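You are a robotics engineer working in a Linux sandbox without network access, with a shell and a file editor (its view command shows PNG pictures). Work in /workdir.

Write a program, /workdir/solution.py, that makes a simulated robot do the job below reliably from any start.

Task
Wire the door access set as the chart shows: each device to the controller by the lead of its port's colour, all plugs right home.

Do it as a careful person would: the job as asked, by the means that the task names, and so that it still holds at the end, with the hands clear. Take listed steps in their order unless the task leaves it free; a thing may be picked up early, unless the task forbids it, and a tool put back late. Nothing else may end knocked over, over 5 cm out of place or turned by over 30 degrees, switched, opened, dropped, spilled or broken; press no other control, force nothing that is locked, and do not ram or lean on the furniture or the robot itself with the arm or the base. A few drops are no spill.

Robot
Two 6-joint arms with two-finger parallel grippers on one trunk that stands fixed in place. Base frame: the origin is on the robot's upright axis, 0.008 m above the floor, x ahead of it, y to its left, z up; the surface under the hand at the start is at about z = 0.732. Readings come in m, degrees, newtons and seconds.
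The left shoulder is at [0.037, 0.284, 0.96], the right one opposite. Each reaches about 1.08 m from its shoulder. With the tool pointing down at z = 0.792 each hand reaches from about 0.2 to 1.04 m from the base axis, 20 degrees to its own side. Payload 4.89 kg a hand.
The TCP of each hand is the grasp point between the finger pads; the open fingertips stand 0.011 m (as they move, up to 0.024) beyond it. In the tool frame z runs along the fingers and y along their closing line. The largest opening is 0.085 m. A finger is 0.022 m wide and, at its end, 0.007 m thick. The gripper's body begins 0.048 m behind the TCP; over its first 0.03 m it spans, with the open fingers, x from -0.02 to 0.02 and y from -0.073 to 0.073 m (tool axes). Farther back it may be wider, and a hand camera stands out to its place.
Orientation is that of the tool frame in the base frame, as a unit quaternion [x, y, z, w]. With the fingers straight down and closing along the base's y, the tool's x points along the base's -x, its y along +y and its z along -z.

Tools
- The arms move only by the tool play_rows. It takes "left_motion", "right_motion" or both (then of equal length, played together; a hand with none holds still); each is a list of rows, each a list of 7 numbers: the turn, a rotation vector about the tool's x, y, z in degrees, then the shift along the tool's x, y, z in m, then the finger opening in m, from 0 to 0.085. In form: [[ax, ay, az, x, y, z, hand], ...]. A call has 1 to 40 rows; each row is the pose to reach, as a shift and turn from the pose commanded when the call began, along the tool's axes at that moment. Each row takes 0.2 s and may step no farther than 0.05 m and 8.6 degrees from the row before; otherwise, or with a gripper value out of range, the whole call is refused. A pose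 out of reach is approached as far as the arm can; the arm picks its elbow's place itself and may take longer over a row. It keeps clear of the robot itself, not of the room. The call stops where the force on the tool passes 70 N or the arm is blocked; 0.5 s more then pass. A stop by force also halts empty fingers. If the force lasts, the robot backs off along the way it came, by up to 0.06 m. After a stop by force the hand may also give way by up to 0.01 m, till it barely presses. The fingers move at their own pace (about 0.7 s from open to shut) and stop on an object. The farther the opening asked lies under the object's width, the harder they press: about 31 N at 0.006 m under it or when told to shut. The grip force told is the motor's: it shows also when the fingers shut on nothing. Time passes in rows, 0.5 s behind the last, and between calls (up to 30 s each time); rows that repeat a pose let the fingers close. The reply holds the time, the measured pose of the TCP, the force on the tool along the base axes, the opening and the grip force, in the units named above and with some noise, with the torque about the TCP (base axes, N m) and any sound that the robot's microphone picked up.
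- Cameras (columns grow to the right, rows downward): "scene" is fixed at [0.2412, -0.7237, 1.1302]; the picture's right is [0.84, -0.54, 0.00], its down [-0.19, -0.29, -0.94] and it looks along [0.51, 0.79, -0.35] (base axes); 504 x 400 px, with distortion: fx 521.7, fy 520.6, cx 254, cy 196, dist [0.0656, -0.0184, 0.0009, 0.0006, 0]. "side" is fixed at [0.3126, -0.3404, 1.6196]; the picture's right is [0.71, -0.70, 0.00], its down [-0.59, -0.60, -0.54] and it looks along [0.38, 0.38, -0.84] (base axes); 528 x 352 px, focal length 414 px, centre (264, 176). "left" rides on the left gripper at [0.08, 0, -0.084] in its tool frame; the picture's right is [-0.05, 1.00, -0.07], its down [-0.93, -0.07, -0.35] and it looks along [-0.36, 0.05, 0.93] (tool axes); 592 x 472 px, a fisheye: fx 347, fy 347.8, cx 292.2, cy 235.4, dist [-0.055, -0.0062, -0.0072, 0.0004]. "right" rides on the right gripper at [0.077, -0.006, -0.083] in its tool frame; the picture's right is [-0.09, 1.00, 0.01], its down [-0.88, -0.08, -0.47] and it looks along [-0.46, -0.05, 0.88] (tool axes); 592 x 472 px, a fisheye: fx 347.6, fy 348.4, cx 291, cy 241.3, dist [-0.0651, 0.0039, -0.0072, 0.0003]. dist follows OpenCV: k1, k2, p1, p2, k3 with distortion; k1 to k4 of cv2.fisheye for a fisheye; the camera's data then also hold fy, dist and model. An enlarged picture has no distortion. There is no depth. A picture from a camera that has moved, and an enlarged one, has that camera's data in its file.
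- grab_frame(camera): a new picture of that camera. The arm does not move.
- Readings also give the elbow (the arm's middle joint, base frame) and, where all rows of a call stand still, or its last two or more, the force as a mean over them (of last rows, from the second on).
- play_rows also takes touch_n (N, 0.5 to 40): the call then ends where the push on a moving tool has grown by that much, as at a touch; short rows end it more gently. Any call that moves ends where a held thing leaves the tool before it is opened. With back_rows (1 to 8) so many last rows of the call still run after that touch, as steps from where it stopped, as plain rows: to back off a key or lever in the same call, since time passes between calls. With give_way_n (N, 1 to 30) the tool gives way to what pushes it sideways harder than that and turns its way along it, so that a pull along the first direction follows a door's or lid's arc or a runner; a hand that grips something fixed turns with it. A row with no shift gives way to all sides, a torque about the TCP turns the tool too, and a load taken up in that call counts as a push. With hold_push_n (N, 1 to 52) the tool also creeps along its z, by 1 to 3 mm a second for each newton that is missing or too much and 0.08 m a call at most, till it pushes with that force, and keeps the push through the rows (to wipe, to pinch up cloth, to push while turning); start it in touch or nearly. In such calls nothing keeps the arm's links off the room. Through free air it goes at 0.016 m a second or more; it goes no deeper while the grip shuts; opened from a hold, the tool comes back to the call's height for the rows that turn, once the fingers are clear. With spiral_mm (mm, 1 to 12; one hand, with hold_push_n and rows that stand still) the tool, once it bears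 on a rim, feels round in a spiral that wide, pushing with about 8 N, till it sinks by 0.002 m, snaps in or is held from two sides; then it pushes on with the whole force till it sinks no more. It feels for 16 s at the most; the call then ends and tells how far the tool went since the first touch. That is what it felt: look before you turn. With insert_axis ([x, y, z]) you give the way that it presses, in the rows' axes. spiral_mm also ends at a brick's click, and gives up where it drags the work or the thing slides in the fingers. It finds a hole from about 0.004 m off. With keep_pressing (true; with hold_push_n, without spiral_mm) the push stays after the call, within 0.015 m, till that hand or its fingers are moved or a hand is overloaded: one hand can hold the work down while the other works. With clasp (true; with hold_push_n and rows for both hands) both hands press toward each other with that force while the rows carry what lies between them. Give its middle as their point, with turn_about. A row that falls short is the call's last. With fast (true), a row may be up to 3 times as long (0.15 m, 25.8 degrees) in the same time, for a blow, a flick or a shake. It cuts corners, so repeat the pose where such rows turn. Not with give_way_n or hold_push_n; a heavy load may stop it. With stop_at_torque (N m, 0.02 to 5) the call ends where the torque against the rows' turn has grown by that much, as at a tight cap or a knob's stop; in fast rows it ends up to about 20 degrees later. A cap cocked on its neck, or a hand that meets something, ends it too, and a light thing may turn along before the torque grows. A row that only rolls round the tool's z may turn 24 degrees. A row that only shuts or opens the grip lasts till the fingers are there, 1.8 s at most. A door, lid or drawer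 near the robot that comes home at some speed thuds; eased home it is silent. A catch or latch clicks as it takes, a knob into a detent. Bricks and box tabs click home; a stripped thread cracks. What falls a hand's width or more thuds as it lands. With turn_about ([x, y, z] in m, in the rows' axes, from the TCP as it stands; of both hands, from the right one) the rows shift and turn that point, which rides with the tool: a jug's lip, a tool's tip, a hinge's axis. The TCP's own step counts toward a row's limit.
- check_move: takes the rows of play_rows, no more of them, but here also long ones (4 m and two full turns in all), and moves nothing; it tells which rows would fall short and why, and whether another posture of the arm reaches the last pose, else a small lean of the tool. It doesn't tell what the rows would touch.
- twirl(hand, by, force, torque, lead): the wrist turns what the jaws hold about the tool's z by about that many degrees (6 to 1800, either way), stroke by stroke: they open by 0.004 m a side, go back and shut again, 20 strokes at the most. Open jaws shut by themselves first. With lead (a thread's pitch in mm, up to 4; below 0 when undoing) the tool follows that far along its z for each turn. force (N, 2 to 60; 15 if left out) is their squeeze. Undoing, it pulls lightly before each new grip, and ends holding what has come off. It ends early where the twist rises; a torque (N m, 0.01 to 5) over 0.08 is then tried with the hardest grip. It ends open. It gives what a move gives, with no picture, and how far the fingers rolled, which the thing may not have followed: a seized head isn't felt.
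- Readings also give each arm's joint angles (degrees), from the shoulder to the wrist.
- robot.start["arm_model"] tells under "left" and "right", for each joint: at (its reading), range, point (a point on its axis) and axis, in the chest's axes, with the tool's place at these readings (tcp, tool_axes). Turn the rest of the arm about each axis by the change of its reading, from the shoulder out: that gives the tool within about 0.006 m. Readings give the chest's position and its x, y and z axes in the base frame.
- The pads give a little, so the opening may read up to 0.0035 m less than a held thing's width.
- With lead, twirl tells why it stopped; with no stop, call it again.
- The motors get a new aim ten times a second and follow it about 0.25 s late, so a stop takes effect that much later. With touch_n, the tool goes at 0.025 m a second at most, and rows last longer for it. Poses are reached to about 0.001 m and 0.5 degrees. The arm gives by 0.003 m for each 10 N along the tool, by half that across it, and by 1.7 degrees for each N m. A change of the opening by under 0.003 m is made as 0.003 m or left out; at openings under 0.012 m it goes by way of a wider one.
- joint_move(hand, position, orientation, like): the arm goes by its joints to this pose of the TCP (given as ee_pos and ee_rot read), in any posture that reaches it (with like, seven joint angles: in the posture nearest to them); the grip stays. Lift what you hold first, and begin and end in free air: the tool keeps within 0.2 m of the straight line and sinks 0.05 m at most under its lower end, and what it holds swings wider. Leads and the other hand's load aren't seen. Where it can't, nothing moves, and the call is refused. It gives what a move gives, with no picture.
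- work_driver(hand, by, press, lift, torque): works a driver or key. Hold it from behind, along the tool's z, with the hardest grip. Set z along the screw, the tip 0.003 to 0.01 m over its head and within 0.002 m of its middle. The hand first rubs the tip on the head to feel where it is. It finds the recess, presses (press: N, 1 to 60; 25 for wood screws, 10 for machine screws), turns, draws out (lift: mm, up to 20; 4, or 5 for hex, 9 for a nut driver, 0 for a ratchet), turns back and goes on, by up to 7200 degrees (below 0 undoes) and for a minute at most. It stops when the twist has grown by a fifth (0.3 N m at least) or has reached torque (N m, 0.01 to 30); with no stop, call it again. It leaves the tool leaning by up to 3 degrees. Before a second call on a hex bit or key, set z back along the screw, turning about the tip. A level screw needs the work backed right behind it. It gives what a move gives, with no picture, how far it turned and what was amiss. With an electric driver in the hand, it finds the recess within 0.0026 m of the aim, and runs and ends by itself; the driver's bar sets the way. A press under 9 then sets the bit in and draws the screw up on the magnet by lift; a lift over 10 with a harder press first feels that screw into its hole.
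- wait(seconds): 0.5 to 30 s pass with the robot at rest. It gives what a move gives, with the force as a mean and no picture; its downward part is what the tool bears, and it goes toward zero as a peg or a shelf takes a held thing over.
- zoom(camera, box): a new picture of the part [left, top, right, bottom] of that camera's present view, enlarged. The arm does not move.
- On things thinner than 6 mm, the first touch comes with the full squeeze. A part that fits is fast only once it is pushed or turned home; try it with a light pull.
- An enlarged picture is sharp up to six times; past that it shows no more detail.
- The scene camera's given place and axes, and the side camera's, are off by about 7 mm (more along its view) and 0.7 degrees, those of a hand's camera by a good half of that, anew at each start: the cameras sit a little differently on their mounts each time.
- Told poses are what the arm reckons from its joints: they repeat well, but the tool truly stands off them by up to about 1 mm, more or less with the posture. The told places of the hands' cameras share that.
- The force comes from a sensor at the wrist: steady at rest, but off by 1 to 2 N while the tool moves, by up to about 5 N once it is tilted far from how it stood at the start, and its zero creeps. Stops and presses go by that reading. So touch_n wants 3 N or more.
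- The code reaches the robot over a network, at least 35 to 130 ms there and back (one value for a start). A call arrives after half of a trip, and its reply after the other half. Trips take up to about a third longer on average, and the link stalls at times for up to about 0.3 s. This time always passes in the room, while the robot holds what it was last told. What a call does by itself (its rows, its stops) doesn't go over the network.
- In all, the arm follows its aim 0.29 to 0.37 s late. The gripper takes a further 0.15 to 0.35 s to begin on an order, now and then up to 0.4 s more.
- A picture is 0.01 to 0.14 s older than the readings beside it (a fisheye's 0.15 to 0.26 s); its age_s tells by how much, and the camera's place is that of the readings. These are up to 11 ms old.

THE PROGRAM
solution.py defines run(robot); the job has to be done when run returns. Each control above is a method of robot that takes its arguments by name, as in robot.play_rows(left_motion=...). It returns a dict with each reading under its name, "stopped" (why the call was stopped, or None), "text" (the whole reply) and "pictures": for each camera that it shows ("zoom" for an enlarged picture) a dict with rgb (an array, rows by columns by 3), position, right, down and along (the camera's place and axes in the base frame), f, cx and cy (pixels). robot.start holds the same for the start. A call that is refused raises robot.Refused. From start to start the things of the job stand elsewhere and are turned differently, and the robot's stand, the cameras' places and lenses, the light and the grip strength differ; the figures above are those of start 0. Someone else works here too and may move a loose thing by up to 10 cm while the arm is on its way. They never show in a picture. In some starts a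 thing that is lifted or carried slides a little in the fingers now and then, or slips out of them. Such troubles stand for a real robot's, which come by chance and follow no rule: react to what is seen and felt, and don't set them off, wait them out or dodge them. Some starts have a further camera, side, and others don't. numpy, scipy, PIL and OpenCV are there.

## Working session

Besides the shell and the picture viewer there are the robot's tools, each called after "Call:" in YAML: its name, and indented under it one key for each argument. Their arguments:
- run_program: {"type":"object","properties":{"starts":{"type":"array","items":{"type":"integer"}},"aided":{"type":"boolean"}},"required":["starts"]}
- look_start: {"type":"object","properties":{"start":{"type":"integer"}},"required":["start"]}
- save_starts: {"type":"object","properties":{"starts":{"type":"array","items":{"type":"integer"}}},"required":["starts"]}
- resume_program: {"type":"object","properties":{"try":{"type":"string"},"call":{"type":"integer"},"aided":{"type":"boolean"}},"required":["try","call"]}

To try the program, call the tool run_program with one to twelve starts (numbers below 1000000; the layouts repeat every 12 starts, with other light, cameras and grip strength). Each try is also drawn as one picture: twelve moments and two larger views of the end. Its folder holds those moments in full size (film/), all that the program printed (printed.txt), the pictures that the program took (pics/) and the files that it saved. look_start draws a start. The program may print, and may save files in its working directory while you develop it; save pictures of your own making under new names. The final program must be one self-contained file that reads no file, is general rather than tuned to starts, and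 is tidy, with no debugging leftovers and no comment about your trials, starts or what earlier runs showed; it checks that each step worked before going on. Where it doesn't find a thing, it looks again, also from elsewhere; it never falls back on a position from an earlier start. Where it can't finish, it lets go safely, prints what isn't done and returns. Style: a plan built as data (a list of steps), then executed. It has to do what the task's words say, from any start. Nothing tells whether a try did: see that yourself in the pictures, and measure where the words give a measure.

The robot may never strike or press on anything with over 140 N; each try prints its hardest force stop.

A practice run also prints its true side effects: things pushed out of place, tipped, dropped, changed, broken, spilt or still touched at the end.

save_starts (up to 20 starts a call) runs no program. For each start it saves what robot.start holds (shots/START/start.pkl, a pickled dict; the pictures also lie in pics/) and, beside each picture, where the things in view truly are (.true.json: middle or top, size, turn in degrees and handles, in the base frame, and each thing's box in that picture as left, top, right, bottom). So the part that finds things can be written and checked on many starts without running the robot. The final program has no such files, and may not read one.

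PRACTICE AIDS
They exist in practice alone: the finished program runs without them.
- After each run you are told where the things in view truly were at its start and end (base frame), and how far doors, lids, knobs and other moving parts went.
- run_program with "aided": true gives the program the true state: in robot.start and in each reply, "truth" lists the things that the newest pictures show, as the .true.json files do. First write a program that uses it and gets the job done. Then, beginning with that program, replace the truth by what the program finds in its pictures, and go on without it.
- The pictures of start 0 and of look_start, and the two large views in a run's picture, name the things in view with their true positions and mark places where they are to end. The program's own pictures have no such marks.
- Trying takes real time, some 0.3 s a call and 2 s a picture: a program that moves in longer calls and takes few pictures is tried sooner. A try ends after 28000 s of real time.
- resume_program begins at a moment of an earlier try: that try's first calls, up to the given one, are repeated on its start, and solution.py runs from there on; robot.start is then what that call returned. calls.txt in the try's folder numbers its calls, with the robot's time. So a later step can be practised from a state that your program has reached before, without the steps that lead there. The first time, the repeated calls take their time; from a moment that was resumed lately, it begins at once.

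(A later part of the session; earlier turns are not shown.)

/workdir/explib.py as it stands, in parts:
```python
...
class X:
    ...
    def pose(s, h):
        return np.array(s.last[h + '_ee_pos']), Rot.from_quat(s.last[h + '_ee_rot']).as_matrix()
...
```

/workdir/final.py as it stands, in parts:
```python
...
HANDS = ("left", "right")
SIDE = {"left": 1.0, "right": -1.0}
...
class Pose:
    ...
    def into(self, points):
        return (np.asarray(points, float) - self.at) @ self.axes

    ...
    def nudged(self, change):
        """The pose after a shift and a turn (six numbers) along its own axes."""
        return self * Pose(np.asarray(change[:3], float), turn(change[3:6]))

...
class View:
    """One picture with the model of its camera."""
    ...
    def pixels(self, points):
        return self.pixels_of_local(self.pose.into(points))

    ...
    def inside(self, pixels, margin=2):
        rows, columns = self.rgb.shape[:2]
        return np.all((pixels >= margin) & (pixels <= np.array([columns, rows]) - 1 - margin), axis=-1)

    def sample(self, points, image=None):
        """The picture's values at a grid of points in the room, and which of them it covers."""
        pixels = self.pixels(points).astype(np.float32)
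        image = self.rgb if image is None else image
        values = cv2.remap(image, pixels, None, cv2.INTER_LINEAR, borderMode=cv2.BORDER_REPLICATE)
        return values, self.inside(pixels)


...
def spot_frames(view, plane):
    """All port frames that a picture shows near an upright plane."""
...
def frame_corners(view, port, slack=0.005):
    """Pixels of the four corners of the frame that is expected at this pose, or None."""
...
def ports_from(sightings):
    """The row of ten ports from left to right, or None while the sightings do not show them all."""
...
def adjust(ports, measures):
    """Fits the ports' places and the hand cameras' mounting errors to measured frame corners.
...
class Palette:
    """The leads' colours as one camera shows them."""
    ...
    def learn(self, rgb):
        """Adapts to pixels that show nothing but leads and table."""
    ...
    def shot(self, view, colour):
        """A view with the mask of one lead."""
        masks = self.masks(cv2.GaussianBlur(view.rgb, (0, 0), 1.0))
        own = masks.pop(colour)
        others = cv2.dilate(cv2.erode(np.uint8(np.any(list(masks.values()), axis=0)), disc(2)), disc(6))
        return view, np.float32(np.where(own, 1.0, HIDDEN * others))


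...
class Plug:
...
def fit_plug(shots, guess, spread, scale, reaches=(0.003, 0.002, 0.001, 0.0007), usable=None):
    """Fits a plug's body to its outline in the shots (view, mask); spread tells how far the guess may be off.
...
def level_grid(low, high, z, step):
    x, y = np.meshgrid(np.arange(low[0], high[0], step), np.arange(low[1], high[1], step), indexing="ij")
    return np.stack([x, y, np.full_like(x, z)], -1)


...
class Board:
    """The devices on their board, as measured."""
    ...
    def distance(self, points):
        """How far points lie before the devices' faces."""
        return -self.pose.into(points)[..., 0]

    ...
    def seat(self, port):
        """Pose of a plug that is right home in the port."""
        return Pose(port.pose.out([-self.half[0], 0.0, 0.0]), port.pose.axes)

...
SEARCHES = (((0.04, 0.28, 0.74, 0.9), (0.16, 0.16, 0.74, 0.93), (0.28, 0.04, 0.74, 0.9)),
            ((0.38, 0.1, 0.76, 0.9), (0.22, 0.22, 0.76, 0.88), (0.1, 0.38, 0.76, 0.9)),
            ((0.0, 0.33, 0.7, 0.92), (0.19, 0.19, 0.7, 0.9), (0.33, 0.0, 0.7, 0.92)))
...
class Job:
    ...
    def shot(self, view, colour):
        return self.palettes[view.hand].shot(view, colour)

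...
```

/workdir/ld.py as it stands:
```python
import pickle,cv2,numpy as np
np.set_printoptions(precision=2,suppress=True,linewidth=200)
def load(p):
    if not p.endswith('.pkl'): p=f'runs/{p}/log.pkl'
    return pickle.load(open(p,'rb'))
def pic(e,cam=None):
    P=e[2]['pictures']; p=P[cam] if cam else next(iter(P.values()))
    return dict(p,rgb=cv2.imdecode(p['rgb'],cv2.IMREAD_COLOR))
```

View /workdir/v/a.png

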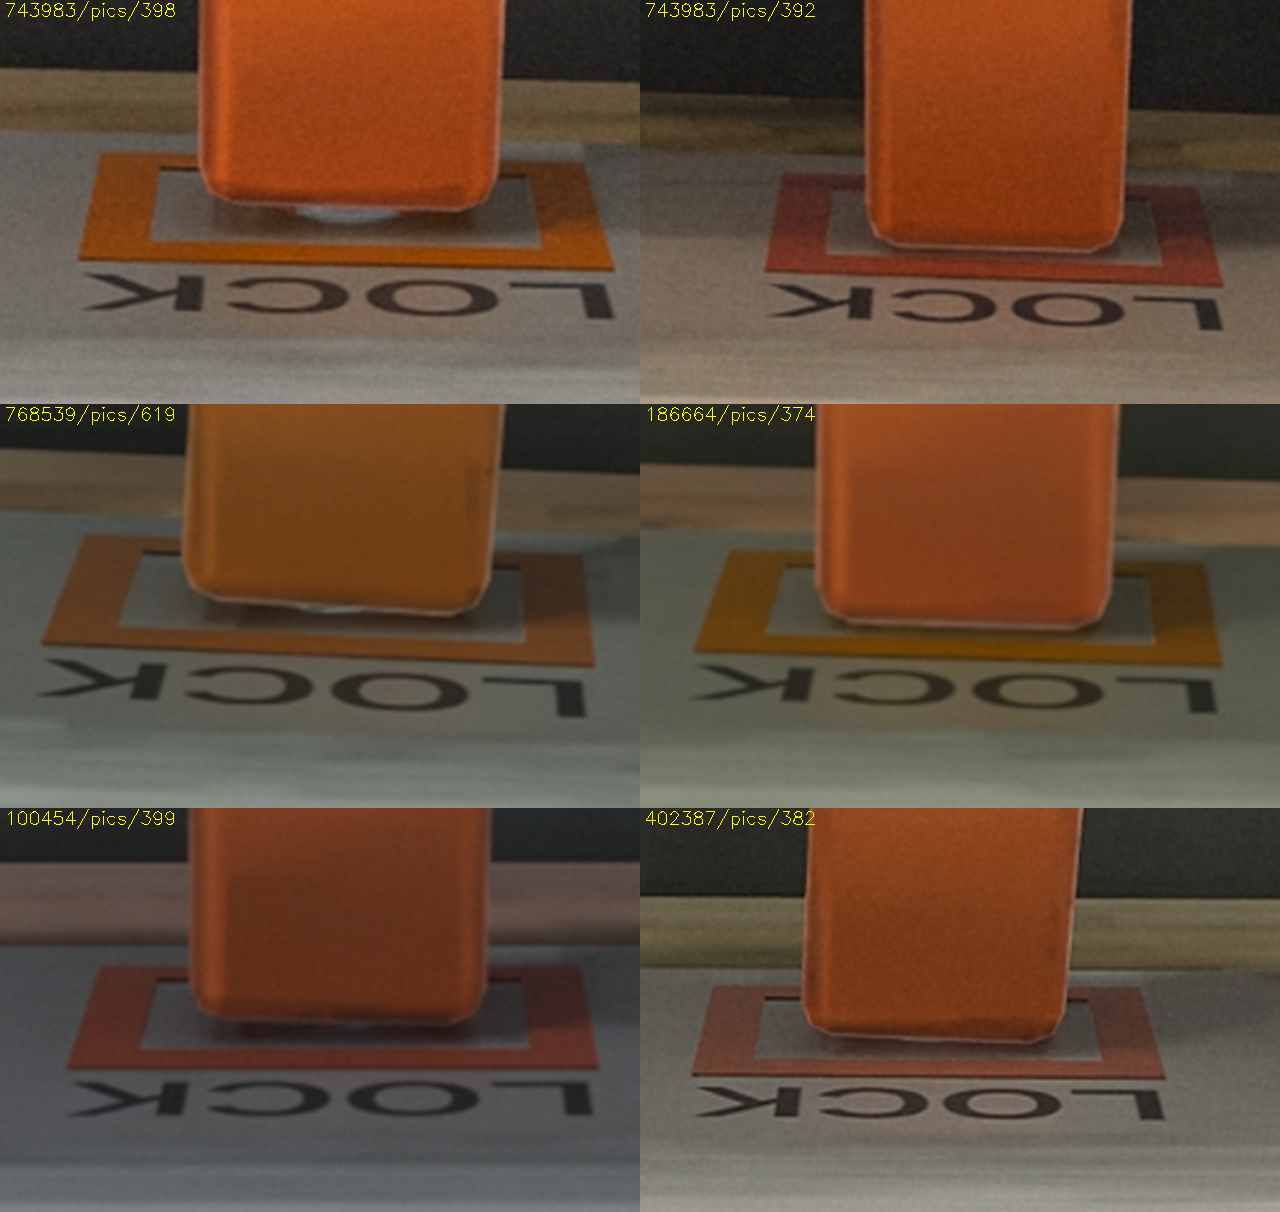

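```bash
cd /workdir && sed -n 1020,1040p solution.py && sed -n 1180,1235p solution.py && sed -n 1455,1662p solution.py
```

```text
SPARE_REACH = 0.015         # kept short of the stretched arm
WORST_GRIP = 12.0           # cost from which a grip is not tried
HOVER = 0.045               # height of the last look at a plug before it is gripped
LIFT = 0.055                # height at which a plug is carried
STAND_OFF = 0.021           # gap between a plug's body and its port before it is pushed in
ARM_GIVE = 0.00015          # how much more the arm gives per newton along the tool than across it
MOST_PUSH = 55.0
MOST_MOVES = 30
SEARCH_HEIGHT = 0.775       # at which the cameras aim while searching, a little over the table

# Rounds of places from which to search for the ports: left y, right y (both outwards), x, z.
SEARCHES = (((0.04, 0.28, 0.74, 0.9), (0.16, 0.16, 0.74, 0.93), (0.28, 0.04, 0.74, 0.9)),
            ((0.38, 0.1, 0.76, 0.9), (0.22, 0.22, 0.76, 0.88), (0.1, 0.38, 0.76, 0.9)),
            ((0.0, 0.33, 0.7, 0.92), (0.19, 0.19, 0.7, 0.9), (0.33, 0.0, 0.7, 0.92)))
# Views for measuring the ports: place in the row for the left and the right hand, yaw, lean, distance, roll.
PORT_VIEWS = ((0.5, 6, 0.0, 0.45, 0.2, 0.0), (0, 4, 0.0, 0.45, 0.2, 0.0),
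              (0.5, 8.5, 0.5, 0.6, 0.2, 0.0), (1.5, 7.5, 0.0, 0.5, 0.22, 0.4),
              (1, 8, 0.0, 0.2, 0.24, 0.0), (1.5, 7.5, 0.0, 0.5, 0.22, -0.4),
              (1, 8, -0.5, 0.6, 0.22, 0.0), (1.5, 7.5, 0.0, 0.8, 0.27, 0.0),
              (5, 9, 0.0, 0.45, 0.2, 0.0), (3, 8.5, 0.0, 0.45, 0.2, 0.0))
# Places from which to look for loose plugs: distance before the board, left y, right y (both outwards), height.
                rgb, seen = view.sample(grid)
                self.palettes[arm.hand].learn(rgb * (seen & (board.distance(grid) > 0.02))[..., None])
            self.maps.append(Map(view, self.palettes[arm.hand], board, grid))

    def survey(self):
        """Finds the loose plugs, from more places as long as some are not clearly seen."""
        self.maps, found = [], {colour: [] for colour in HUES if self.board.empty_ports(colour)}
        for index, lookout in enumerate(LOOKOUTS):
            self.look_over(lookout)
            self.loose = []
            for colour, plugs in found.items():
                plugs += [plug for ground in self.maps[-2:] for plug in ground.loose_plugs(colour)]
                self.loose += distinct(plugs)[:len(self.board.empty_ports(colour))]
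            clear = sum(plug.quality > 0.7 for plug in self.loose)
            if clear == sum(not port.filled for port in self.ports) or (clear and index >= 2):
                return

    def inspect(self, port):
        """Looks whether a plug sticks in the port and is right home; gives it as seen."""
        seat = self.board.seat(port)
        shots = [self.shot(self.view_from_above(self.arms[int(port.pose.at[1] < 0)], seat, 0.15, 0.035), port.colour)]
        fits = [fit_plug(shots, Plug(port.colour, seat.nudged([-gap, 0, 0, roll, 0, 0])),
                         [0.003, 0.001, 0.0004, 0.1, 0.02, 0.04], self.board.scale,
                         usable=lambda places, normals: normals @ seat.axes[:, 0] < 0.2)
                for gap in (0.0, 0.004, 0.008) for roll in (0.0, np.pi / 4, np.pi / 2)]
        seen = max(fits, key=lambda fit: fit.quality)
        port.filled = seen.quality > 0.4 or (port.filled and overlap(shots, seat, self.board.scale) > 0.2)
        if seen.quality > 0.6 or not port.filled:
            port.seated = port.filled and seat.into(seen.pose.at)[0] > (-0.002 if port.seated else -0.0007)
        return seen

    # ------------------------------------------------------------ choosing

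    def map_at(self, point):
        return min(self.maps, key=lambda ground: np.linalg.norm((ground.view.pose.at - point)[:2])
                   - ground.values(ground.seen, point[None])[0])

    def others(self, plug):
        return [other for other in self.loose if np.linalg.norm((other.pose.at - plug.pose.at)[:2]) > 0.012]

    @staticmethod
    def strain(arm, lean, poses):
        """By how much holding a plug at these poses is beyond the arm's easy reach."""
        spare = min(arm.spare_reach(tips_at(pose.at + height * UP, pose.yaw, lean))
                    for pose in poses for height in (-0.007, LIFT))
        return max(0.0, SPARE_REACH - spare, max(-pose.at[1] * SIDE[arm.hand] for pose in poses) - 0.24)

    def arm_for(self, plug, port):
        """The arm that reaches both the plug and the port, or else the plug."""
        poses = [plug.pose, self.board.seat(port)]
        return min(self.arms, key=lambda arm: (min(self.strain(arm, lean, poses[:1]) for lean in LEANS + BACKWARD_LEANS),
                                               min(self.strain(arm, lean, poses) for lean in LEANS) > 0,
                                               max(-pose.at[1] * SIDE[arm.hand] for pose in poses)))

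    def moves_of(self, colour):
        """The loose plugs of a lead with their ports, so that its two ends do not cross."""
            for _ in range(4):
                rise = max(0.0, self.board.table + height + FINGER_TIP - arm.pose.at[2])
                feel = {"touch_n": 8} if gently else {}
                if not arm.go(backed(arm.aim, rise / -arm.aim.axes[2, 2]), step=0.015, **feel):
                    break
                arm.go(arm.aim.shifted(0.02 * unit(arm.force * [1, 1, 0])), width=0.035, step=0.005, touch_n=8)

    # ------------------------------------------------------------ plugging in

    def before_port(self, move, gap, height=0.0):
        """Pose of the plug with its body that far from the port's face and that much above the hole."""
        return self.board.seat(move.port).nudged([-gap, 0.0, height, 0, 0, 0])

    def over_port(self, move):
        return self.before_port(move, 0.035, LIFT + self.board.half[2] - PORT_HEIGHT)

    def showing_pose(self, move):
        """Pose before the port at which the camera sees the plug's front edge against the bare face."""
        sight = move.held.into(move.arm.mount.at) - self.board.half * [1, 0, 1]
        return self.before_port(move, STAND_OFF, STAND_OFF * sight[2] / -sight[0] - self.board.half[2] + 0.002)

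    def can_insert(self, move):
        """Whether the plug, as it sits in the fingers, can be pushed home."""
        home = self.board.seat(move.port) * move.held.inverse()
        lean = np.arcsin(home.axes[:, 2] @ move.port.pose.axes[:, 0])
        return ((abs(move.twist) < 0.1 or move.plug.colour not in FLAT_TIPS) and 0.05 < lean < 0.65
                and move.arm.spare_reach(home) > 0.008 and self.finger_room(move) > 0.001)

    def finger_room(self, move):
        """The space between the fingers and the device when the plug is home."""
        corner = move.held.into([-FINGER_HALF, 0.0, FINGER_TIP])
        return self.board.half[0] - corner[0]

    def carry(self, move):
        self.take_along(move, *(pose * move.held.inverse() for pose in (self.over_port(move), self.showing_pose(move))))

    def check_hold(self, move, play=0.002, good=0.6):
        """Measures how the plug sits in the fingers now; play is how far it may have slid lengthwise."""
        arm = move.arm
        expected = Plug(move.plug.colour, arm.pose * move.held.rolled(move.twist))
        shot = self.shot(arm.look_at(expected.pose.at, 0.03), expected.colour)
        seen = fit_held_plug(shot, expected, arm.pose, self.board.scale, play, good)
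        if seen.quality > 0.5:
            body = arm.pose.inverse() * seen.pose
            move.twist = np.arctan2(-body.axes[1, 2], body.axes[1, 1])
            move.held = body.rolled(-move.twist)
        if seen.quality <= 0.5 or not self.can_insert(move):
            raise Trouble("the plug has shifted in the fingers")

    def push(self, move):
        """Pushes along the port's axis in short steps until the plug snaps home, bears on the rim or sticks.

        Gives the gap that is then left between the plug's body and the device.
        """
        arm, port = move.arm, move.port
        home, axis = self.board.seat(port) * move.held.inverse(), port.pose.axes[:, 0]
        fingers = home.axes[:, 2]
        yielding = ARM_GIVE * (fingers - axis * (fingers @ axis)) * (fingers @ axis)
        start, unloaded = arm.aim, arm.force
        travel = force = gap = 0.0
        while travel < 0.035:
            travel += 0.001 if port.seated else 0.0035 if force < 10 else 0.002
            stopped = arm.go(start.shifted(travel * axis + force * yielding), step=0.002)
            force, gap = (unloaded - arm.force) @ axis, (home.at - arm.pose.at) @ axis
            if port.seated:
                break
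            if arm.heard("snap") and gap < 0.005:
                port.filled = port.seated = True
            limit = MOST_PUSH if gap < TIP_LENGTH[port.colour] * self.board.scale - 0.003 else 16.0
            if stopped or force > limit or gap < 0.001 - self.finger_room(move):
                break
        arm.go(Pose(arm.pose.at - 0.0005 * axis, arm.aim.axes), step=0.004)
        return gap

    def insert(self, move):
        """Pushes the plug in, feels for the hole if the tip bears on its rim, and looks again if that fails too."""
        arm, port = move.arm, move.port
        axis, tip = port.pose.axes[:, 0], TIP_LENGTH[port.colour] * self.board.scale
        for attempt in range(3):
            entry = self.before_port(move, tip + 0.003) * move.held.inverse()
            arm.aim = arm.pose
            if not arm.go(self.before_port(move, STAND_OFF) * move.held.inverse(), entry, step=0.004, touch_n=10):
                arm.settle(entry)
            gap = self.push(move)
            in_mouth = tip - 0.004 < gap < tip - 0.0015
            if in_mouth or (attempt and gap > tip - 0.004):
                arm.go(arm.aim.shifted(-0.002 * axis), step=0.002)
                arm.play([arm.aim] * 5, hold_push_n=10, spiral_mm=2.5 if in_mouth else 4,
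                         insert_axis=(arm.aim.axes.T @ axis).tolist())
                port.filled = port.seated = arm.heard("snap")
                arm.aim = arm.pose
                gap = self.push(move)
            if port.seated:
                return
            arm.go(arm.aim.shifted((gap - STAND_OFF) * axis), step=0.002)
            if gap < tip - 0.004:
                raise Trouble("the plug did not snap home")
            on_face = gap > tip - 0.0015
            move.held = move.held.nudged([on_face * (gap - tip + 0.0005), 0, 0, 0, 0, 0])
            self.take_along(move, self.showing_pose(move) * move.held.inverse())
            self.check_hold(move, play=0.0003 if on_face else 0.002, good=0.82)
        raise Trouble("the tip did not find the hole")

    # ------------------------------------------------------------ the steps of the plan

    def remaining_steps(self, move):
        """What follows once the plug is held."""
        if move.grip.kind == "cable":
            return [self.draw_out]
        return [self.lift, self.carry, self.check_hold, self.insert] if move.to_port else [self.lift, self.lay_out]

    def make(self, move):
        """Makes one move; if a part of it fails, the plug is laid down for another try."""
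        smooth = False
        try:
            for step in (self.examine, self.approach, self.pick):
                step(move)
            for step in self.remaining_steps(move):
                step(move)
            smooth = move.grip.kind == "body"
            if not move.to_port:
                self.failures[move.port, move.grip.kind] += 0.4
        except (Trouble, self.robot.Refused) as trouble:
            print(f"{move.port.name}: {trouble}")
            self.failures[move.port] += 1
            if move.grip is None:
                return
            snagged = isinstance(trouble, Snag)
            for kind in ("body", "sweep") if snagged and move.grip.kind != "cable" else (move.grip.kind,):
                self.failures[move.port, kind] += 2.0 if snagged else 1.0 if move.held is None else 0.3
            if move.held is not None:
                self.put_away(move, snagged)
        self.let_go(move, gently=not smooth)

    def wire(self):
        """Plugs in all loose plugs, one after the other."""
        while self.moves_left and not all(port.filled for port in self.ports):
            self.moves_left -= 1
            self.survey()
            if not self.loose:
                print("No loose plug is in sight.")
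                return
            self.make(self.choose())

    def press_home(self, port, plug):
        """Grips a plug that sticks part way in its port and pushes it home."""
        arm = self.arm_for(plug, port)
        lean = min(LEANS, key=lambda lean: self.strain(arm, lean, [plug.pose]))
        place = Pose(plug.pose.at, port.pose.axes).nudged([-0.002, 0, -self.board.half[2], 0, 0, 0])
        move = Move(plug, port, arm=arm, grip=Grip("body", place, 0.024, 0.0, lean=lean))
        try:
            self.bring(arm, backed(move.grip.tool, 0.06))
            arm.go(backed(move.grip.tool, 0.04), width=move.grip.opening, rest=3)
            self.pick(move)
            self.push(move)
        except (Trouble, self.robot.Refused) as trouble:
            print(f"{port.name}: {trouble}")
        self.let_go(move, gently=True)

    def check_all(self):
        """Looks at every port and presses home the plugs that are not."""
        for port in self.ports:
            plug = self.inspect(port)
            if port.filled and not port.seated:
                self.press_home(port, plug)
                self.inspect(port)
        if self.undone():
            raise Trouble("not every plug is home")

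    def withdraw(self):
        """Opens both hands and takes them well clear of the set."""
        if together({arm: self.parking(arm) for arm in self.arms}):
            raise Trouble("a hand was stopped on its way")

    def undone(self):
        return [port.name for port in self.ports if not port.seated] if self.ports else ["all ports"]


@dataclass
class Step:
    name: str
    actions: tuple           # each raises Trouble if it did not work
    tries: int
    always: bool = False     # also after a step that failed


PLAN = [Step("locate the ports", (Job.find_ports, Job.measure_ports), tries=4),
        Step("wire the set", (Job.wire, Job.check_all), tries=3),
        Step("clear the hands", (Job.withdraw,), tries=2, always=True)]


def carry_out(step, job):
    for _ in range(step.tries):
        try:
            for action in step.actions:
                action(job)
            return True
        except (Trouble, job.robot.Refused) as trouble:
            print(f"{step.name}: {trouble}")
    return False


def run(robot):
    job, on_track = Job(robot), True
    for step in PLAN:
        if on_track or step.always:
            on_track = carry_out(step, job)
    print("Not done: " + ", ".join(job.undone()) if job.undone() else "All ten plugs are home.")
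```

```bash
cd /workdir && cat harness.py build.sh && head -130 runs/015_start743983/calls.txt | paste - - - - && grep -n "class Arm" solution.py
```

```text
# harness.py RUN BODYFILE : writes a solution.py for resume_program
import sys,pickle,base64,zlib
from ld import *
L=load(sys.argv[1]); st=dict(L[0][2]); st['pictures']={k:dict(pic(L[0],k),rgb=None) for k in ('left','right')}
n=[e[1] for e in L if e[1].get('tag')=='ports'][0]
blob=base64.b64encode(zlib.compress(pickle.dumps((st,n)))).decode()
open('solution.py','w').write(open('core.py').read()+f'''
def run(robot):
    import base64,zlib
    st,n=_pickle.loads(zlib.decompress(base64.b64decode("{blob}")))
    for p in st['pictures'].values(): p['rgb']=np.zeros((472,592,3),np.uint8)
    robot=Spy(robot); now=robot.start; robot.start=st
    job=Job(robot)
    for a in job.arms: a.read(now); a.aim=a.pose; a.fix=n['fixes'][a.hand]
    job.ports=[Port(c,Pose(a,R),o) for c,o,a,R in n['ports']]; job.board=Board(job.ports,n['scale']); LOG.append(('note',n,{{}}))
    try:
        body(job)
    finally:
        job.withdraw(); save_log()
'''+open(sys.argv[2]).read())
print(pic(L[0],'left')['rgb'].shape)
cat src/[a-y]_*.py dbg.py > core.py
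cat src/[a-y]_*.py | grep -v '# DEV$' > final.py
cp core.py solution.py
1 2.8 s play_rows	2 2.8 s zoom	3 3.1 s zoom	4 5.2 s play_rows
5 5.3 s zoom	6 5.5 s zoom	7 7.6 s play_rows	8 7.6 s zoom
9 7.8 s zoom	10 10.1 s play_rows	11 10.2 s zoom	12 10.3 s zoom
13 12.2 s play_rows	14 12.2 s zoom	15 12.3 s zoom	16 15.2 s play_rows
17 15.3 s zoom	18 15.4 s zoom	19 17.8 s play_rows	20 17.9 s zoom
21 18.0 s zoom	22 20.2 s play_rows	23 20.3 s zoom	24 20.4 s zoom
25 22.6 s play_rows	26 22.7 s zoom	27 22.9 s zoom	28 25.3 s play_rows
29 25.3 s zoom	30 25.5 s zoom	31 27.7 s play_rows	32 27.8 s zoom
33 27.9 s zoom	34 30.4 s play_rows	35 30.4 s zoom	36 30.6 s zoom
37 32.4 s play_rows	38 32.4 s zoom	39 32.6 s zoom	40 35.8 s play_rows
41 35.8 s grab_frame	42 36.1 s grab_frame	43 41.6 s play_rows	44 41.7 s zoom
45 43.8 s play_rows	46 43.9 s zoom	47 47.0 s play_rows	48 47.1 s zoom
49 50.4 s play_rows	50 52.0 s play_rows	51 55.2 s play_rows	52 60.4 s play_rows
53 63.5 s play_rows	54 65.0 s play_rows	55 67.0 s play_rows	56 69.9 s play_rows
57 70.0 s grab_frame	58 70.1 s grab_frame	59 75.6 s play_rows	60 75.6 s zoom
61 77.8 s play_rows	62 77.9 s zoom	63 81.0 s play_rows	64 81.1 s zoom
65 84.5 s play_rows	66 86.2 s play_rows	67 89.5 s play_rows	68 96.2 s play_rows
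69 96.3 s zoom	70 98.3 s play_rows	71 99.2 s play_rows	72 100.2 s play_rows
73 101.3 s play_rows	74 102.5 s play_rows	75 103.6 s play_rows	76 104.8 s play_rows
77 105.7 s play_rows	78 106.9 s play_rows	79 108.4 s play_rows	80 110.0 s play_rows
81 112.9 s play_rows	82 113.0 s grab_frame	83 113.1 s grab_frame	84 118.2 s play_rows
85 118.2 s zoom	86 120.4 s play_rows	87 120.5 s zoom	88 123.6 s play_rows
89 123.6 s zoom	90 126.9 s play_rows	91 128.5 s play_rows	92 131.8 s play_rows
93 135.4 s play_rows	94 135.4 s zoom	95 137.5 s play_rows	96 138.6 s play_rows
97 139.5 s play_rows	98 140.6 s play_rows	99 141.8 s play_rows	100 142.9 s play_rows
101 144.1 s play_rows	102 145.2 s play_rows	103 146.2 s play_rows	104 147.3 s play_rows
105 148.9 s play_rows	106 150.4 s play_rows	107 153.4 s play_rows	108 153.4 s grab_frame
109 153.5 s grab_frame	110 158.4 s play_rows	111 158.5 s zoom	112 160.8 s play_rows
113 160.9 s zoom	114 164.0 s play_rows	115 164.1 s zoom	116 167.4 s play_rows
117 169.2 s play_rows	118 172.5 s play_rows	119 180.0 s play_rows	120 180.0 s zoom
121 181.9 s play_rows	122 182.8 s play_rows	123 184.0 s play_rows	124 185.1 s play_rows
125 186.2 s play_rows	126 187.4 s play_rows	127 188.5 s play_rows	128 189.7 s play_rows
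129 190.8 s play_rows	130 191.8 s play_rows		
676:class Arm:
```

```bash
cd /workdir && sed -n 676,780p solution.py && grep -n "def find_ports" -A62 solution.py && grep -n "def let_go" -A22 solution.py
```

```text
class Arm:
    """One arm with its gripper and its camera."""

    def __init__(self, robot, hand):
        self.robot, self.hand = robot, hand
        self.fix = np.zeros(6)
        self.asked_width = min(OPEN, robot.start[f"{hand}_width"])
        self.read(robot.start)
        self.aim = self.pose
        self.wide = View(robot.start["pictures"][hand], hand)
        self.mounts = [self.pose.inverse() * self.wide.told]
        model = robot.start["arm_model"][hand]
        points, axes = np.array(model["point"]), np.array(model["axis"])
        self.shoulder = np.array(robot.start["chest position"]) + points[0] @ np.array(robot.start["chest axes"])
        self.length = sum(np.linalg.norm(np.cross(points[b] - points[a], axes[1])) for a, b in ((1, 3), (3, 4)))
        self.offsets = ((points[5] - points[0]) @ axes[1], abs((points[6] - points[5]) @ axes[5]),
                        abs((np.array(model["tcp"]) - points[5]) @ axes[6]))

    def read(self, reply):
        self.reply = reply
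        self.pose = Pose(np.array(reply[f"{self.hand}_ee_pos"], float),
                         Rotation.from_quat(reply[f"{self.hand}_ee_rot"]).as_matrix())
        self.force = np.array(reply[f"{self.hand}_contact_force"], float)
        self.width = float(reply[f"{self.hand}_width"])

    @property
    def mount(self):
        """The camera's told pose in the tool frame."""
        return Pose(np.median([m.at for m in self.mounts], axis=0),
                    Rotation.from_matrix([m.axes for m in self.mounts]).mean().as_matrix())

    def spare_reach(self, pose):
        """How much farther the arm could stretch at this pose of the tool."""
        sideways, wrist, tool = self.offsets
        knuckle = pose.at - tool * pose.axes[:, 2] - self.shoulder
        normal = heading(yaw_of(knuckle) - np.arcsin(np.clip(sideways / np.hypot(*knuckle[:2]), -1, 1)))[:, 1]
        end = knuckle - sideways * normal - wrist * unit(np.cross(pose.axes[:, 2], normal))
        return self.length - np.linalg.norm(end)

    def rows(self, poses):
        changes = [self.aim.inverse() * pose for pose in poses]
        return {f"{self.hand}_motion": [[*Rotation.from_matrix(change.axes).as_rotvec(degrees=True).tolist(),
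                                         *change.at.tolist(), float(self.asked_width)] for change in changes]}

    def arrive(self, reply, target):
        """Takes in the reply to a move; tells why it stopped early, or None."""
        self.read(reply)
        astray = np.linalg.norm(self.pose.at - target.at) > 0.003 + 0.0003 * np.linalg.norm(self.force)
        self.aim = self.pose if reply["stopped"] or astray or self.pose.angle_to(target) > 0.05 else target
        return reply["stopped"]

    def play(self, poses, **options):
        return self.arrive(self.robot.play_rows(**self.rows(poses), **options), poses[-1])

    def go(self, *targets, width=None, step=0.04, rest=0, **options):
        """Moves in straight lines through the targets, at most step metres a row."""
        if width is not None:
            self.asked_width = width
        poses = [pose for start, end in zip((self.aim, *targets), targets)
                 for pose in between(start, end, row_count(start, end, step))] + [targets[-1]] * rest
        for first in range(0, len(poses), MOST_ROWS):
            stopped = self.play(poses[first:first + MOST_ROWS], **options)
            if stopped:
                return stopped
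        return None

    def settle(self, target, within=0.0004):
        """Takes out what is left between the reading and a target close by."""
        for _ in range(2):
            if np.linalg.norm(self.pose.at - target.at) > within:
                self.aim = self.pose
                self.go(target, step=0.004)
        self.aim = self.pose

    def heard(self, sound):
        return any(line.startswith("heard") and sound in line for line in self.reply["text"].splitlines())

    def _view(self, reply):
        view = View(next(iter(reply["pictures"].values())), self.hand, self.fix)
        if len(self.mounts) < 12:
            self.mounts.append(self.pose.inverse() * view.told)
        return view

    def look(self):
        return self._view(self.robot.grab_frame(camera=self.hand))

    def look_at(self, point, radius):
        """An enlarged picture of a ball round the point."""
        local = (self.pose * self.mount).nudged(self.fix).into(point)
        rows, columns = self.wide.rgb.shape[:2]
        half = np.clip(self.wide.focal[0] * np.arctan(radius / np.linalg.norm(local)), 50, rows / 2 - 1)
        u, v = np.clip(self.wide.pixels_of_local(local), half, [columns - half, rows - half])
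        box = [int(u - half), int(v - half), int(u + half), int(v + half)]
        return self._view(self.robot.zoom(camera=self.hand, box=box))

    def viewpoint(self, point, yaw, lean, distance, ahead=0.3, roll=0.0):
        """Tool pose from which the camera sees the point that far off, that many radians ahead of the fingers' line."""
        axes = turn(heading(yaw)[:, 0] * roll) @ tool_axes(yaw, lean)
        seen_at = self.mount.at + distance * np.array([-np.sin(ahead), 0.0, np.cos(ahead)])
        return Pose(np.asarray(point) - axes @ seen_at, axes)



# ---------------------------------------------------------------- the work place

1119:    def find_ports(self):
1120-        """Searches the table's far side for the ports, each time from other places."""
1121-        for *sideways, x, z in next(self.searches):
1122-            together({arm: Pose(np.array([x, y * SIDE[arm.hand], z]), tool_axes(0.0, 0.6))
1123-                      for arm, y in zip(self.arms, sideways)})
1124-            for arm in self.arms:
1125-                middle = np.array([x + 0.14, arm.pose.at[1], SEARCH_HEIGHT])
1126-                self.sightings += spot_frames(arm.look_at(middle, 0.17), Pose(middle, np.eye(3)))
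1127-        self.ports = ports_from(self.sightings)
1128-        if not self.ports:
1129-            raise Trouble("the ten ports were not found")
1130-
1131-    def measure_ports(self):
1132-        """Measures the ports' frames from many sides, which also shows how the cameras sit on the hands."""
1133-        measures = []
1134-
1135-        def measure(arm, middle):
1136-            view = arm.look_at(middle, 0.085)
1137-            for index, port in enumerate(self.ports):
1138-                corners = frame_corners(view, port.pose, 0.014) if view.inside(view.pixels(port.pose.at), 20) else None
1139-                if corners is not None:
1140-                    measures.append((view, index, corners))
1141-
1142-        facing = self.ports[0].pose.yaw
1143-        for *indices, yaw, lean, distance, roll in PORT_VIEWS:
1144-            middles = {arm: (self.ports[int(index)].pose.at + self.ports[int(index + 0.5)].pose.at) / 2
1145-                       for arm, index in zip(self.arms, indices)}
1146-            together({arm: arm.viewpoint(middle, facing + yaw, lean, distance, 0.35, roll)
1147-                      for arm, middle in middles.items()})
1148-            for arm, middle in middles.items():
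1149-                measure(arm, middle)
1150-        for index, port in enumerate(self.ports):
1151-            arm = self.arms[int(port.pose.at[1] < 0)]
1152-            for yaw in (0.3, -0.3, 0.0):
1153-                if sum(seen == index for _, seen, _ in measures) < 2:
1154-                    self.bring(arm, arm.viewpoint(port.pose.at, facing + yaw, 0.6, 0.2, 0.35))
1155-                    measure(arm, port.pose.at)
1156-            if not any(seen == index for _, seen, _ in measures):
1157-                raise Trouble(f"the {port.name} could not be measured")
1158-        self.ports, fixes, scale, misfit = adjust(self.ports, measures)
1159-        if misfit > 0.0005:
1160-            raise Trouble("the views of the ports do not agree")
1161-        for arm in self.arms:
1162-            arm.fix = fixes[arm.hand]
1163-        self.board = Board(self.ports, scale)
1164-
1165-    def look_over(self, lookout):
1166-        """Adds the maps that both hands' cameras give from one pair of places."""
1167-        before, *sideways, height = lookout
1168-        board, targets = self.board, {}
1169-        for arm, y in zip(self.arms, sideways):
1170-            spot = np.array([board.pose.at[0], y * SIDE[arm.hand], board.table])
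1171-            targets[arm] = arm.viewpoint(spot + [board.distance(spot) - before, 0, 0], 0.0, -0.1, height, 0.1)
1172-        together(targets)
1173-        seam = np.mean([arm.pose.at[1] for arm in self.arms])
1174-        for arm, (low, high) in zip(self.arms, ((seam - 0.08, 0.66), (-0.66, seam + 0.08))):
1175-            view = arm.look()
1176-            grid = level_grid((board.pose.at[0] - 0.36, low), (board.pose.at[0] + 0.1, high),
1177-                              board.table + board.half[2], 0.001)
1178-            if arm.hand not in self.palettes:
1179-                self.palettes[arm.hand] = Palette()
1180-                rgb, seen = view.sample(grid)
1181-                self.palettes[arm.hand].learn(rgb * (seen & (board.distance(grid) > 0.02))[..., None])
1447:    def let_go(self, move, gently):
1448-        """Opens the fingers and draws the hand up; gently, where a cable may hang on it."""
1449-        arm = move.arm
1450-        arm.aim = arm.pose
1451-        if arm.asked_width == 0.0:
1452-            arm.go(arm.aim, width=arm.width + (0.008 if move.port.filled else 0.015), rest=1)
1453-            arm.aim = arm.pose
1454-        for height in (0.08, 0.15) if gently else (0.08,):
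1455-            for _ in range(4):
1456-                rise = max(0.0, self.board.table + height + FINGER_TIP - arm.pose.at[2])
1457-                feel = {"touch_n": 8} if gently else {}
1458-                if not arm.go(backed(arm.aim, rise / -arm.aim.axes[2, 2]), step=0.015, **feel):
1459-                    break
1460-                arm.go(arm.aim.shifted(0.02 * unit(arm.force * [1, 1, 0])), width=0.035, step=0.005, touch_n=8)
1461-
1462-    # ------------------------------------------------------------ plugging in
1463-
1464-    def before_port(self, move, gap, height=0.0):
1465-        """Pose of the plug with its body that far from the port's face and that much above the hole."""
1466-        return self.board.seat(move.port).nudged([-gap, 0.0, height, 0, 0, 0])
1467-
1468-    def over_port(self, move):
1469-        return self.before_port(move, 0.035, LIFT + self.board.half[2] - PORT_HEIGHT)
```

```bash
cd /workdir && grep -h "inspect" runs/013_*/notes.txt | head -12; grep -n "DEV" src/f_job.py | head -40; cat dbg.py ld.py; cat runs/015_start743983/pics/398_zoom.json; ls runs/015_start743983/pics | grep png | head -60 | tr '\n' ' '
```

```text
504 p96 inspect red port of the device seated True q 1.00 [0.1, -0.4, 0.1]
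506 p97 inspect blue port of the device seated True q 0.92 [0.8, -0.5, 0.2]
509 p98 inspect red port of the controller seated True q 1.00 [-0.0, 0.1, 0.1]
513 p99 inspect blue port of the controller seated True q 1.00 [0.1, 0.3, 0.2]
515 p100 inspect green port of the controller seated True q 0.97 [-0.2, 0.1, 0.2]
517 p101 inspect yellow port of the controller seated True q 0.99 [-0.3, 0.6, 0.2]
519 p102 inspect orange port of the controller seated True q 0.98 [-0.3, -0.2, 0.1]
521 p103 inspect yellow port of the device seated True q 1.00 [0.0, 0.3, 0.2]
523 p104 inspect green port of the device seated True q 0.94 [-0.0, -0.1, 0.1]
526 p105 inspect orange port of the device seated True q 0.99 [-0.4, 0.3, 0.1]
608 p106 inspect red port of the device seated True q 0.99 [0.1, -0.4, 0.2]
610 p107 inspect blue port of the device seated True q 0.93 [0.4, -0.6, 0.2]
151:        note("ports", f"n {len(measures)} scale {scale:.3f} mis {misfit * 1e3:.3f}", ports=[(p.colour, p.on_controller, p.pose.at, p.pose.axes) for p in self.ports], fixes=fixes, scale=scale)  # DEV
162:        note("survey", filled=[p.filled for p in self.ports], table=self.board.table)  # DEV
182:            note("loose", " ".join(f"{p.colour[0]}{p.quality:.2f}" for p in self.loose) + (" MISSING" if len(self.loose) < sum(not p.filled for p in self.ports) else ""), plugs=[(p.colour, p.pose.at, p.pose.yaw) for p in self.loose])  # DEV
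199:        note("inspect", f"{port.name} seated {port.seated} q {seen.quality:.2f} {mm(seat.into(seen.pose.at))}", index=self.ports.index(port))  # DEV
268:        note("choose", f"{move.port.name} {move.arm.hand} to_port {move.to_port} at {np.round(move.plug.pose.at[:2], 3)} yaw {np.degrees(move.plug.pose.yaw):.0f} bury {burial[index].max():.1f} tangle {tangle[index].sum():.1f} first {first[index]:.1f}")  # DEV
298:        note("examine", f"q {plug.quality:.2f} z {mm(plug.pose.at[2] - board.half[2] - board.table)} ypr {eul(plug.pose.axes)}")  # DEV
318:                note("grip", f"{grip.kind} cost {grip.cost:.1f} at {mm(move.plug.pose.into(grip.place.at))} open {mm(grip.opening)} lean {grip.lean} entry {mm(grip.entry)} tip {move.tip_covered} to_port {move.to_port}")  # DEV
332:        note("approach", f"q {plug.quality:.2f} moved {mm(move.plug.pose.into(plug.pose.at))} z {mm(plug.pose.at[2] - board.half[2] - board.table)} ypr {eul(plug.pose.axes)}")  # DEV
354:        note("down", f"off {mm(arm.pose.at - grip.tool.at)} F {arm.force} w {mm(arm.width)}")  # DEV
359:        note("shut", f"w {mm(arm.width)} F {arm.force} held {mm(held.at)} grip {arm.reply[arm.hand + '_grasp_force']}")  # DEV
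381:        note("carry", f"w {mm(arm.width)} F {arm.force} {(stopped or '')[:60]}")  # DEV
421:        note("drawout", f"by {mm(place.at - now.at)}")  # DEV
430:        note("layout", f"by {mm(place.at - now.at)}")  # DEV
460:                note("HOOKED", f"F {arm.force}")  # DEV
498:        note("hold", f"q {seen.quality:.2f} by {mm(expected.pose.into(seen.pose.at))} {eul(expected.pose.axes.T @ seen.pose.axes)}", held=(move.held.at, move.held.axes), colour=expected.colour)  # DEV
517:        trace = []  # DEV
522:            trace.append(f"{gap * 1e3:.1f}:{force:.0f}" + "!" * arm.heard("snap"))  # DEV
530:        note("push", " ".join(trace) + f" side {np.round(((arm.force - unloaded) @ port.pose.axes)[1:], 0)} {'' if port.seated else 'NOSNAP'}")  # DEV
551:                note("SPIRAL", f"{mm((arm.pose.at - entry.at) @ port.pose.axes)}")  # DEV
585:            note("TROUBLE", str(trouble))  # DEV
665:    robot = Spy(robot)  # DEV
670:    save_log()  # DEV


# ---- development only
import pickle as _pickle, time as _time
LOG = []; NOTES = []; CLOCK = [0.0]
class Spy:
    def __init__(s, robot):
        s._r = robot; s.start = robot.start; s.Refused = robot.Refused
        LOG.append(('start', {}, s._pack(robot.start)))
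    def _pack(s, r):
        r = dict(r)
        r['pictures'] = {k: dict(p, rgb=cv2.imencode('.png', p['rgb'])[1]) for k, p in r.get('pictures', {}).items()}
        return r
    def __getattr__(s, name):
        f = getattr(s._r, name)
        def call(**kw):
            r = f(**kw)
            LOG.append((name, kw, s._pack(r)))
            CLOCK[0] = r.get('clock', CLOCK[0])
            for l in r['text'].splitlines():
                if l.startswith('heard') and l != 'heard: snap': note('SOUND', l)
            if r.get('stopped') and 'as much as was asked' not in r['stopped']: note('STOP', r['stopped'][:200])
            return r
        return call
def note(tag, text='', **kw):
    LOG.append(('note', dict(kw, tag=tag, text=text), {}))
    if text: NOTES.append(f"{CLOCK[0]:.0f} p{sum(e[0] in ('zoom', 'grab_frame') for e in LOG) - 1} {tag} {text}")
def mm(v): return np.round(np.asarray(v) * 1000, 1).tolist()
def eul(R): return np.round(Rotation.from_matrix(R).as_euler('ZYX', degrees=True), 1).tolist()
def save_log():
    _pickle.dump(LOG, open('log.pkl', 'wb')); open('notes.txt', 'w').write('\n'.join(NOTES) + '\n')
import pickle,cv2,numpy as np
np.set_printoptions(precision=2,suppress=True,linewidth=200)
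def load(p):
    if not p.endswith('.pkl'): p=f'runs/{p}/log.pkl'
    return pickle.load(open(p,'rb'))
def pic(e,cam=None):
    P=e[2]['pictures']; p=P[cam] if cam else next(iter(P.values()))
    return dict(p,rgb=cv2.imdecode(p['rgb'],cv2.IMREAD_COLOR))
{"position": [0.8341, -0.3244, 0.9769], "right": [-0.0309, 0.9981, 0.054], "down": [0.908, 0.0055, 0.4189], "along": [0.4178, 0.062, -0.9064], "f": 1509.2, "cx": 380.4, "cy": 742.2, "age_s": 0.21}000_left.png 000_right.png 000_scene.png 000_side.png 002_zoom.png 003_zoom.png 006_zoom.png 007_zoom.png 009_zoom.png 010_zoom.png 012_zoom.png 013_zoom.png 016_zoom.png 017_zoom.png 019_zoom.png 020_zoom.png 023_zoom.png 024_zoom.png 026_zoom.png 027_zoom.png 030_zoom.png 031_zoom.png 033_zoom.png 034_zoom.png 037_zoom.png 038_zoom.png 040_zoom.png 041_zoom.png 044_zoom.png 045_zoom.png 048_left.png 049_right.png 052_zoom.png 054_zoom.png 057_zoom.png 069_left.png 070_right.png 073_zoom.png 075_zoom.png 078_zoom.png 085_zoom.png 101_left.png 102_right.png 104_zoom.png 107_zoom.png 109_zoom.png 116_zoom.png 132_left.png 133_right.png 135_zoom.png 137_zoom.png 140_zoom.png 146_zoom.png 162_left.png 163_right.png 166_zoom.png 168_zoom.png 170_zoom.png 181_left.png 182_right.png 
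```

```bash
cd /workdir && cat > chk15c.py <<'E'
import glob, os, json, pickle, sys, numpy as np, cv2
from multiprocessing import Pool
import final as F
def P(f):
    d=json.load(open(f[:-4]+'.json')); d['rgb']=cv2.imread(f)[...,::-1]; return d
def one(s):
    fs=sorted(glob.glob(f'runs/{RUN}_start{s}/pics/*_zoom.png'), key=lambda f:int(os.path.basename(f).split('_')[0]))
    V=[F.View(P(f),F.HANDS[k%2]) for k,f in enumerate(fs[:26])]
    sight=[]
    for k,v in enumerate(V[:6]):
        *sw,x,z=F.SEARCHES[0][k//2]
        sight+=F.spot_frames(v,F.Pose(np.array([x+.14,sw[k%2]*F.SIDE[v.hand],F.SEARCH_HEIGHT]),np.eye(3)))
    ports=F.ports_from(sight)
    if not ports: return s,None
    ms=[]
    for v in V[6:]:
        for i,p in enumerate(ports):
            c=F.frame_corners(v,p.pose,.014) if v.inside(v.pixels(p.pose.at),20) else None
            if c is not None: ms.append((v,i,c))
    ports,fixes,scale,mis=F.adjust(ports,ms)
    board=F.Board(ports,scale)
    pickle.dump(dict(tag='ports',ports=[(p.colour,p.on_controller,p.pose.at,p.pose.axes) for p in ports],fixes=fixes,scale=scale),open(f'data/ports{RUN}_{s}.pkl','wb'))
    pal={}
    for h in F.HANDS:
        f=sorted(glob.glob(f'runs/{RUN}_start{s}/pics/*_{h}.png'))[1]
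        v=F.View(P(f),h,fixes[h]); lo,hi=(-0.08,.66) if h=='left' else (-.66,.08)
        g=F.level_grid((board.pose.at[0]-.36,lo),(board.pose.at[0]+.1,hi),board.table+board.half[2],.001)
        pal[h]=F.Palette(); rgb,seen=v.sample(g); pal[h].learn(rgb*(seen&(board.distance(g)>.02))[...,None])
    out=[]
    for p,f in zip(ports,fs[-10:]):
        h=F.HANDS[int(p.pose.at[1]<0)]; seat=board.seat(p)
        shots=[pal[h].shot(F.View(P(f),h,fixes[h]),p.colour)]
        fits=[F.fit_plug(shots,F.Plug(p.colour,seat.nudged([-gap,0,0,roll,0,0])),[.003,.001,.0004,.1,.02,.04],scale,usable=lambda pl,n:n@seat.axes[:,0]<.2) for gap in (0,.004) for roll in (0,np.pi/2)]
        b=max(fits,key=lambda f:f.quality); out.append(seat.into(b.pose.at)[0]*1e3)
    return s,np.round(out,1)
RUN=sys.argv[1]
if __name__=='__main__':
    starts=[int(d.split('start')[1]) for d in sorted(glob.glob(f'runs/{RUN}_*'))]
    with Pool(4) as p:
        for s,o in p.map(one,starts): print(s,o)
E
OMP_NUM_THREADS=1 OPENBLAS_NUM_THREADS=1 timeout 550 python3 chk15c.py 015
```

```text
100454 [ 0.2  0.1  0.1  0.  -0.1  0.3 -0.6 -1.   0.1 -0.2]
148834 [-0.1  0.   0.1 -1.  -0.1 -0.2  0.1  0.5 -0.5 -0.2]
186664 [ 0.3  0.3  0.2  0.3 -0.1  0.1 -0.1 -0.2 -1.2 -0.6]
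212532 [-0.4 -0.4 -0.3  0.5  0.1  0.3 -0.1 -0.3  0.3 -0.1]
331437 [-0.4 -0.4 -0.2 -0.7  0.1 -0.4 -0.3  0.3  0.2  0.2]
402387 [-0.2  0.2  0.2 -0.1 -0.3 -0.1 -0.2  0.  -0.3 -0.6]
598280 [ 0.4  0.1  0.  -0.1 -0.  -0.1 -0.2  0.1 -0.7 -0.3]
708186 [ 0.1  0.2  0.2 -0.1  0.1  0.1 -0.   0.3  0.3  0.2]
743983 [ 0.7  0.3 -0.1 -0.2  0.2 -0.  -0.1  0.3  0.1 -1.4]
768539 [ 0.4  0.6 -0.2  0.1 -0.2 -0.2 -0.1 -0.3 -0.6 -0.9]
780449 [ 0.1 -0.5 -0.1 -0.  -0.   0.2 -0.4  0.1 -0.1 -0.3]
896473 [ 0.  -0.  -0.1  0.4 -0.6 -0.  -0.3  0.2 -0.1 -0.3]
```

```bash
cd /workdir && python3 - <<'E'
import glob,re,collections,numpy as np
D=collections.defaultdict(list)
for f in sorted(glob.glob('runs/01[03]_*/notes.txt')):
    for l in open(f):
        m=re.search(r'inspect (.*) seated (\w+) q (\S+) \[(\S+),',l)
        if m and m[2]=='True': D[m[1]].append(float(m[4]))
for k,v in D.items(): print(f'{k:32s}',len(v),np.round([np.min(v),np.median(v),np.max(v)],1))
E
grep -h "choose orange port of the device\| push " runs/013_start2400/notes.txt runs/013_start2413/notes.txt | cut -c1-170
```

```text
red port of the device           25 [-0.7  0.1  1.2]
blue port of the device          25 [-0.8  0.1  1.3]
red port of the controller       23 [-0.9  0.   0.2]
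blue port of the controller      25 [-1.1  0.   1.5]
green port of the controller     25 [-0.8 -0.2  0.3]
yellow port of the controller    25 [-0.5 -0.1  0.3]
orange port of the controller    25 [-0.7 -0.1  0.1]
yellow port of the device        25 [-1.4  0.1  0.4]
green port of the device         25 [-0.5 -0.1  0.7]
orange port of the device        25 [-0.8 -0.1  0.3]
109 p36 push 9.6:1 7.5:6 5.7:11 5.2:15 4.1:20 1.4:17 -0.3:19! -0.3:20 side [2. 5.] 
150 p42 push 8.9:-0 6.4:6 5.0:11 4.0:15 1.0:12! 0.3:12 side [-0.  2.] 
192 p48 push 12.1:-0 9.7:3 6.6:5 4.8:12 3.0:12 0.2:11! -0.1:13 side [2. 3.] 
232 p54 push 12.0:0 9.3:5 6.5:6 4.7:11 4.0:14 0.1:11! 0.1:12 side [1. 2.] 
239 p56 choose orange port of the device right to_port True at [ 0.771 -0.277] yaw 12 bury 2.4 tangle 2.1 first 0.2
273 p60 push 8.8:0 6.7:5 4.8:10 3.6:15 1.3:12 -0.1:12! -0.1:18 side [-2.  4.] 
310 p66 push 9.0:0 6.8:5 4.8:10 3.7:16 -0.2:14! -0.4:17 side [-4.  4.] 
381 p77 push 12.3:-0 10.3:5 7.0:6 5.8:14 4.4:15 4.3:23 0.3:17! 0.3:19 side [0. 4.] 
418 p83 push 12.1:0 10.2:4 6.7:7 5.2:13 2.6:10 0.5:11! 0.5:13 side [-1.  2.] 
458 p89 push 14.2:-1 11.2:2 7.6:4 5.9:9 4.1:16 0.5:12! 0.1:12 side [-1.  3.] 
497 p95 push 13.1:-0 11.0:3 6.9:3 4.9:8 1.9:10 0.1:16! 0.1:19 side [1. 3.] 
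103 p36 push 12.7:-1 10.8:2 7.2:3 5.4:9 2.0:9 0.2:15! 0.2:17 side [-1.  5.] 
148 p42 push 14.1:0 11.1:3 8.1:6 6.4:10 5.6:14 4.5:18 2.1:16 -0.0:17! -0.0:19 side [1. 3.] 
195 p48 push 12.5:-0 9.9:5 7.7:10 5.2:13 4.5:17 3.6:20 3.5:24 -0.6:21! -0.6:22 side [7. 4.] 
235 p54 push 8.8:1 7.1:7 5.0:9 1.9:12 0.3:12! -0.1:14 side [1. 4.] 
274 p60 push 9.0:0 6.5:4 4.7:9 0.6:9! -0.1:9 side [2. 1.] 
318 p66 push 12.5:0 10.2:3 6.6:5 5.5:12 4.2:14 3.9:20 0.9:17! -0.4:15 side [1. 2.] 
325 p68 choose orange port of the device right to_port True at [ 0.758 -0.117] yaw 0 bury 0.0 tangle 2.8 first 2.3
364 p73 choose orange port of the device right to_port True at [ 0.755 -0.117] yaw 0 bury 0.0 tangle 2.8 first 1.9
440 p83 choose orange port of the device right to_port True at [ 0.712 -0.09 ] yaw 6 bury 0.0 tangle 1.1 first 0.2
483 p87 push 9.0:0 6.9:4 5.3:9 2.2:14 1.2:15 -0.6:17! -0.6:23 side [2. 3.] 
523 p93 push 9.1:-0 6.6:6 4.8:9 0.5:9! 0.5:9 side [1. 4.] 
560 p99 push 12.7:0 9.6:3 6.1:5 4.5:9 1.2:10 -1.0:12! -1.1:16 side [2. 2.] 
600 p105 push 12.3:-0 9.0:3 6.2:5 4.6:10 2.8:10 0.0:10! -0.5:12 side [-1.  1.] 
```

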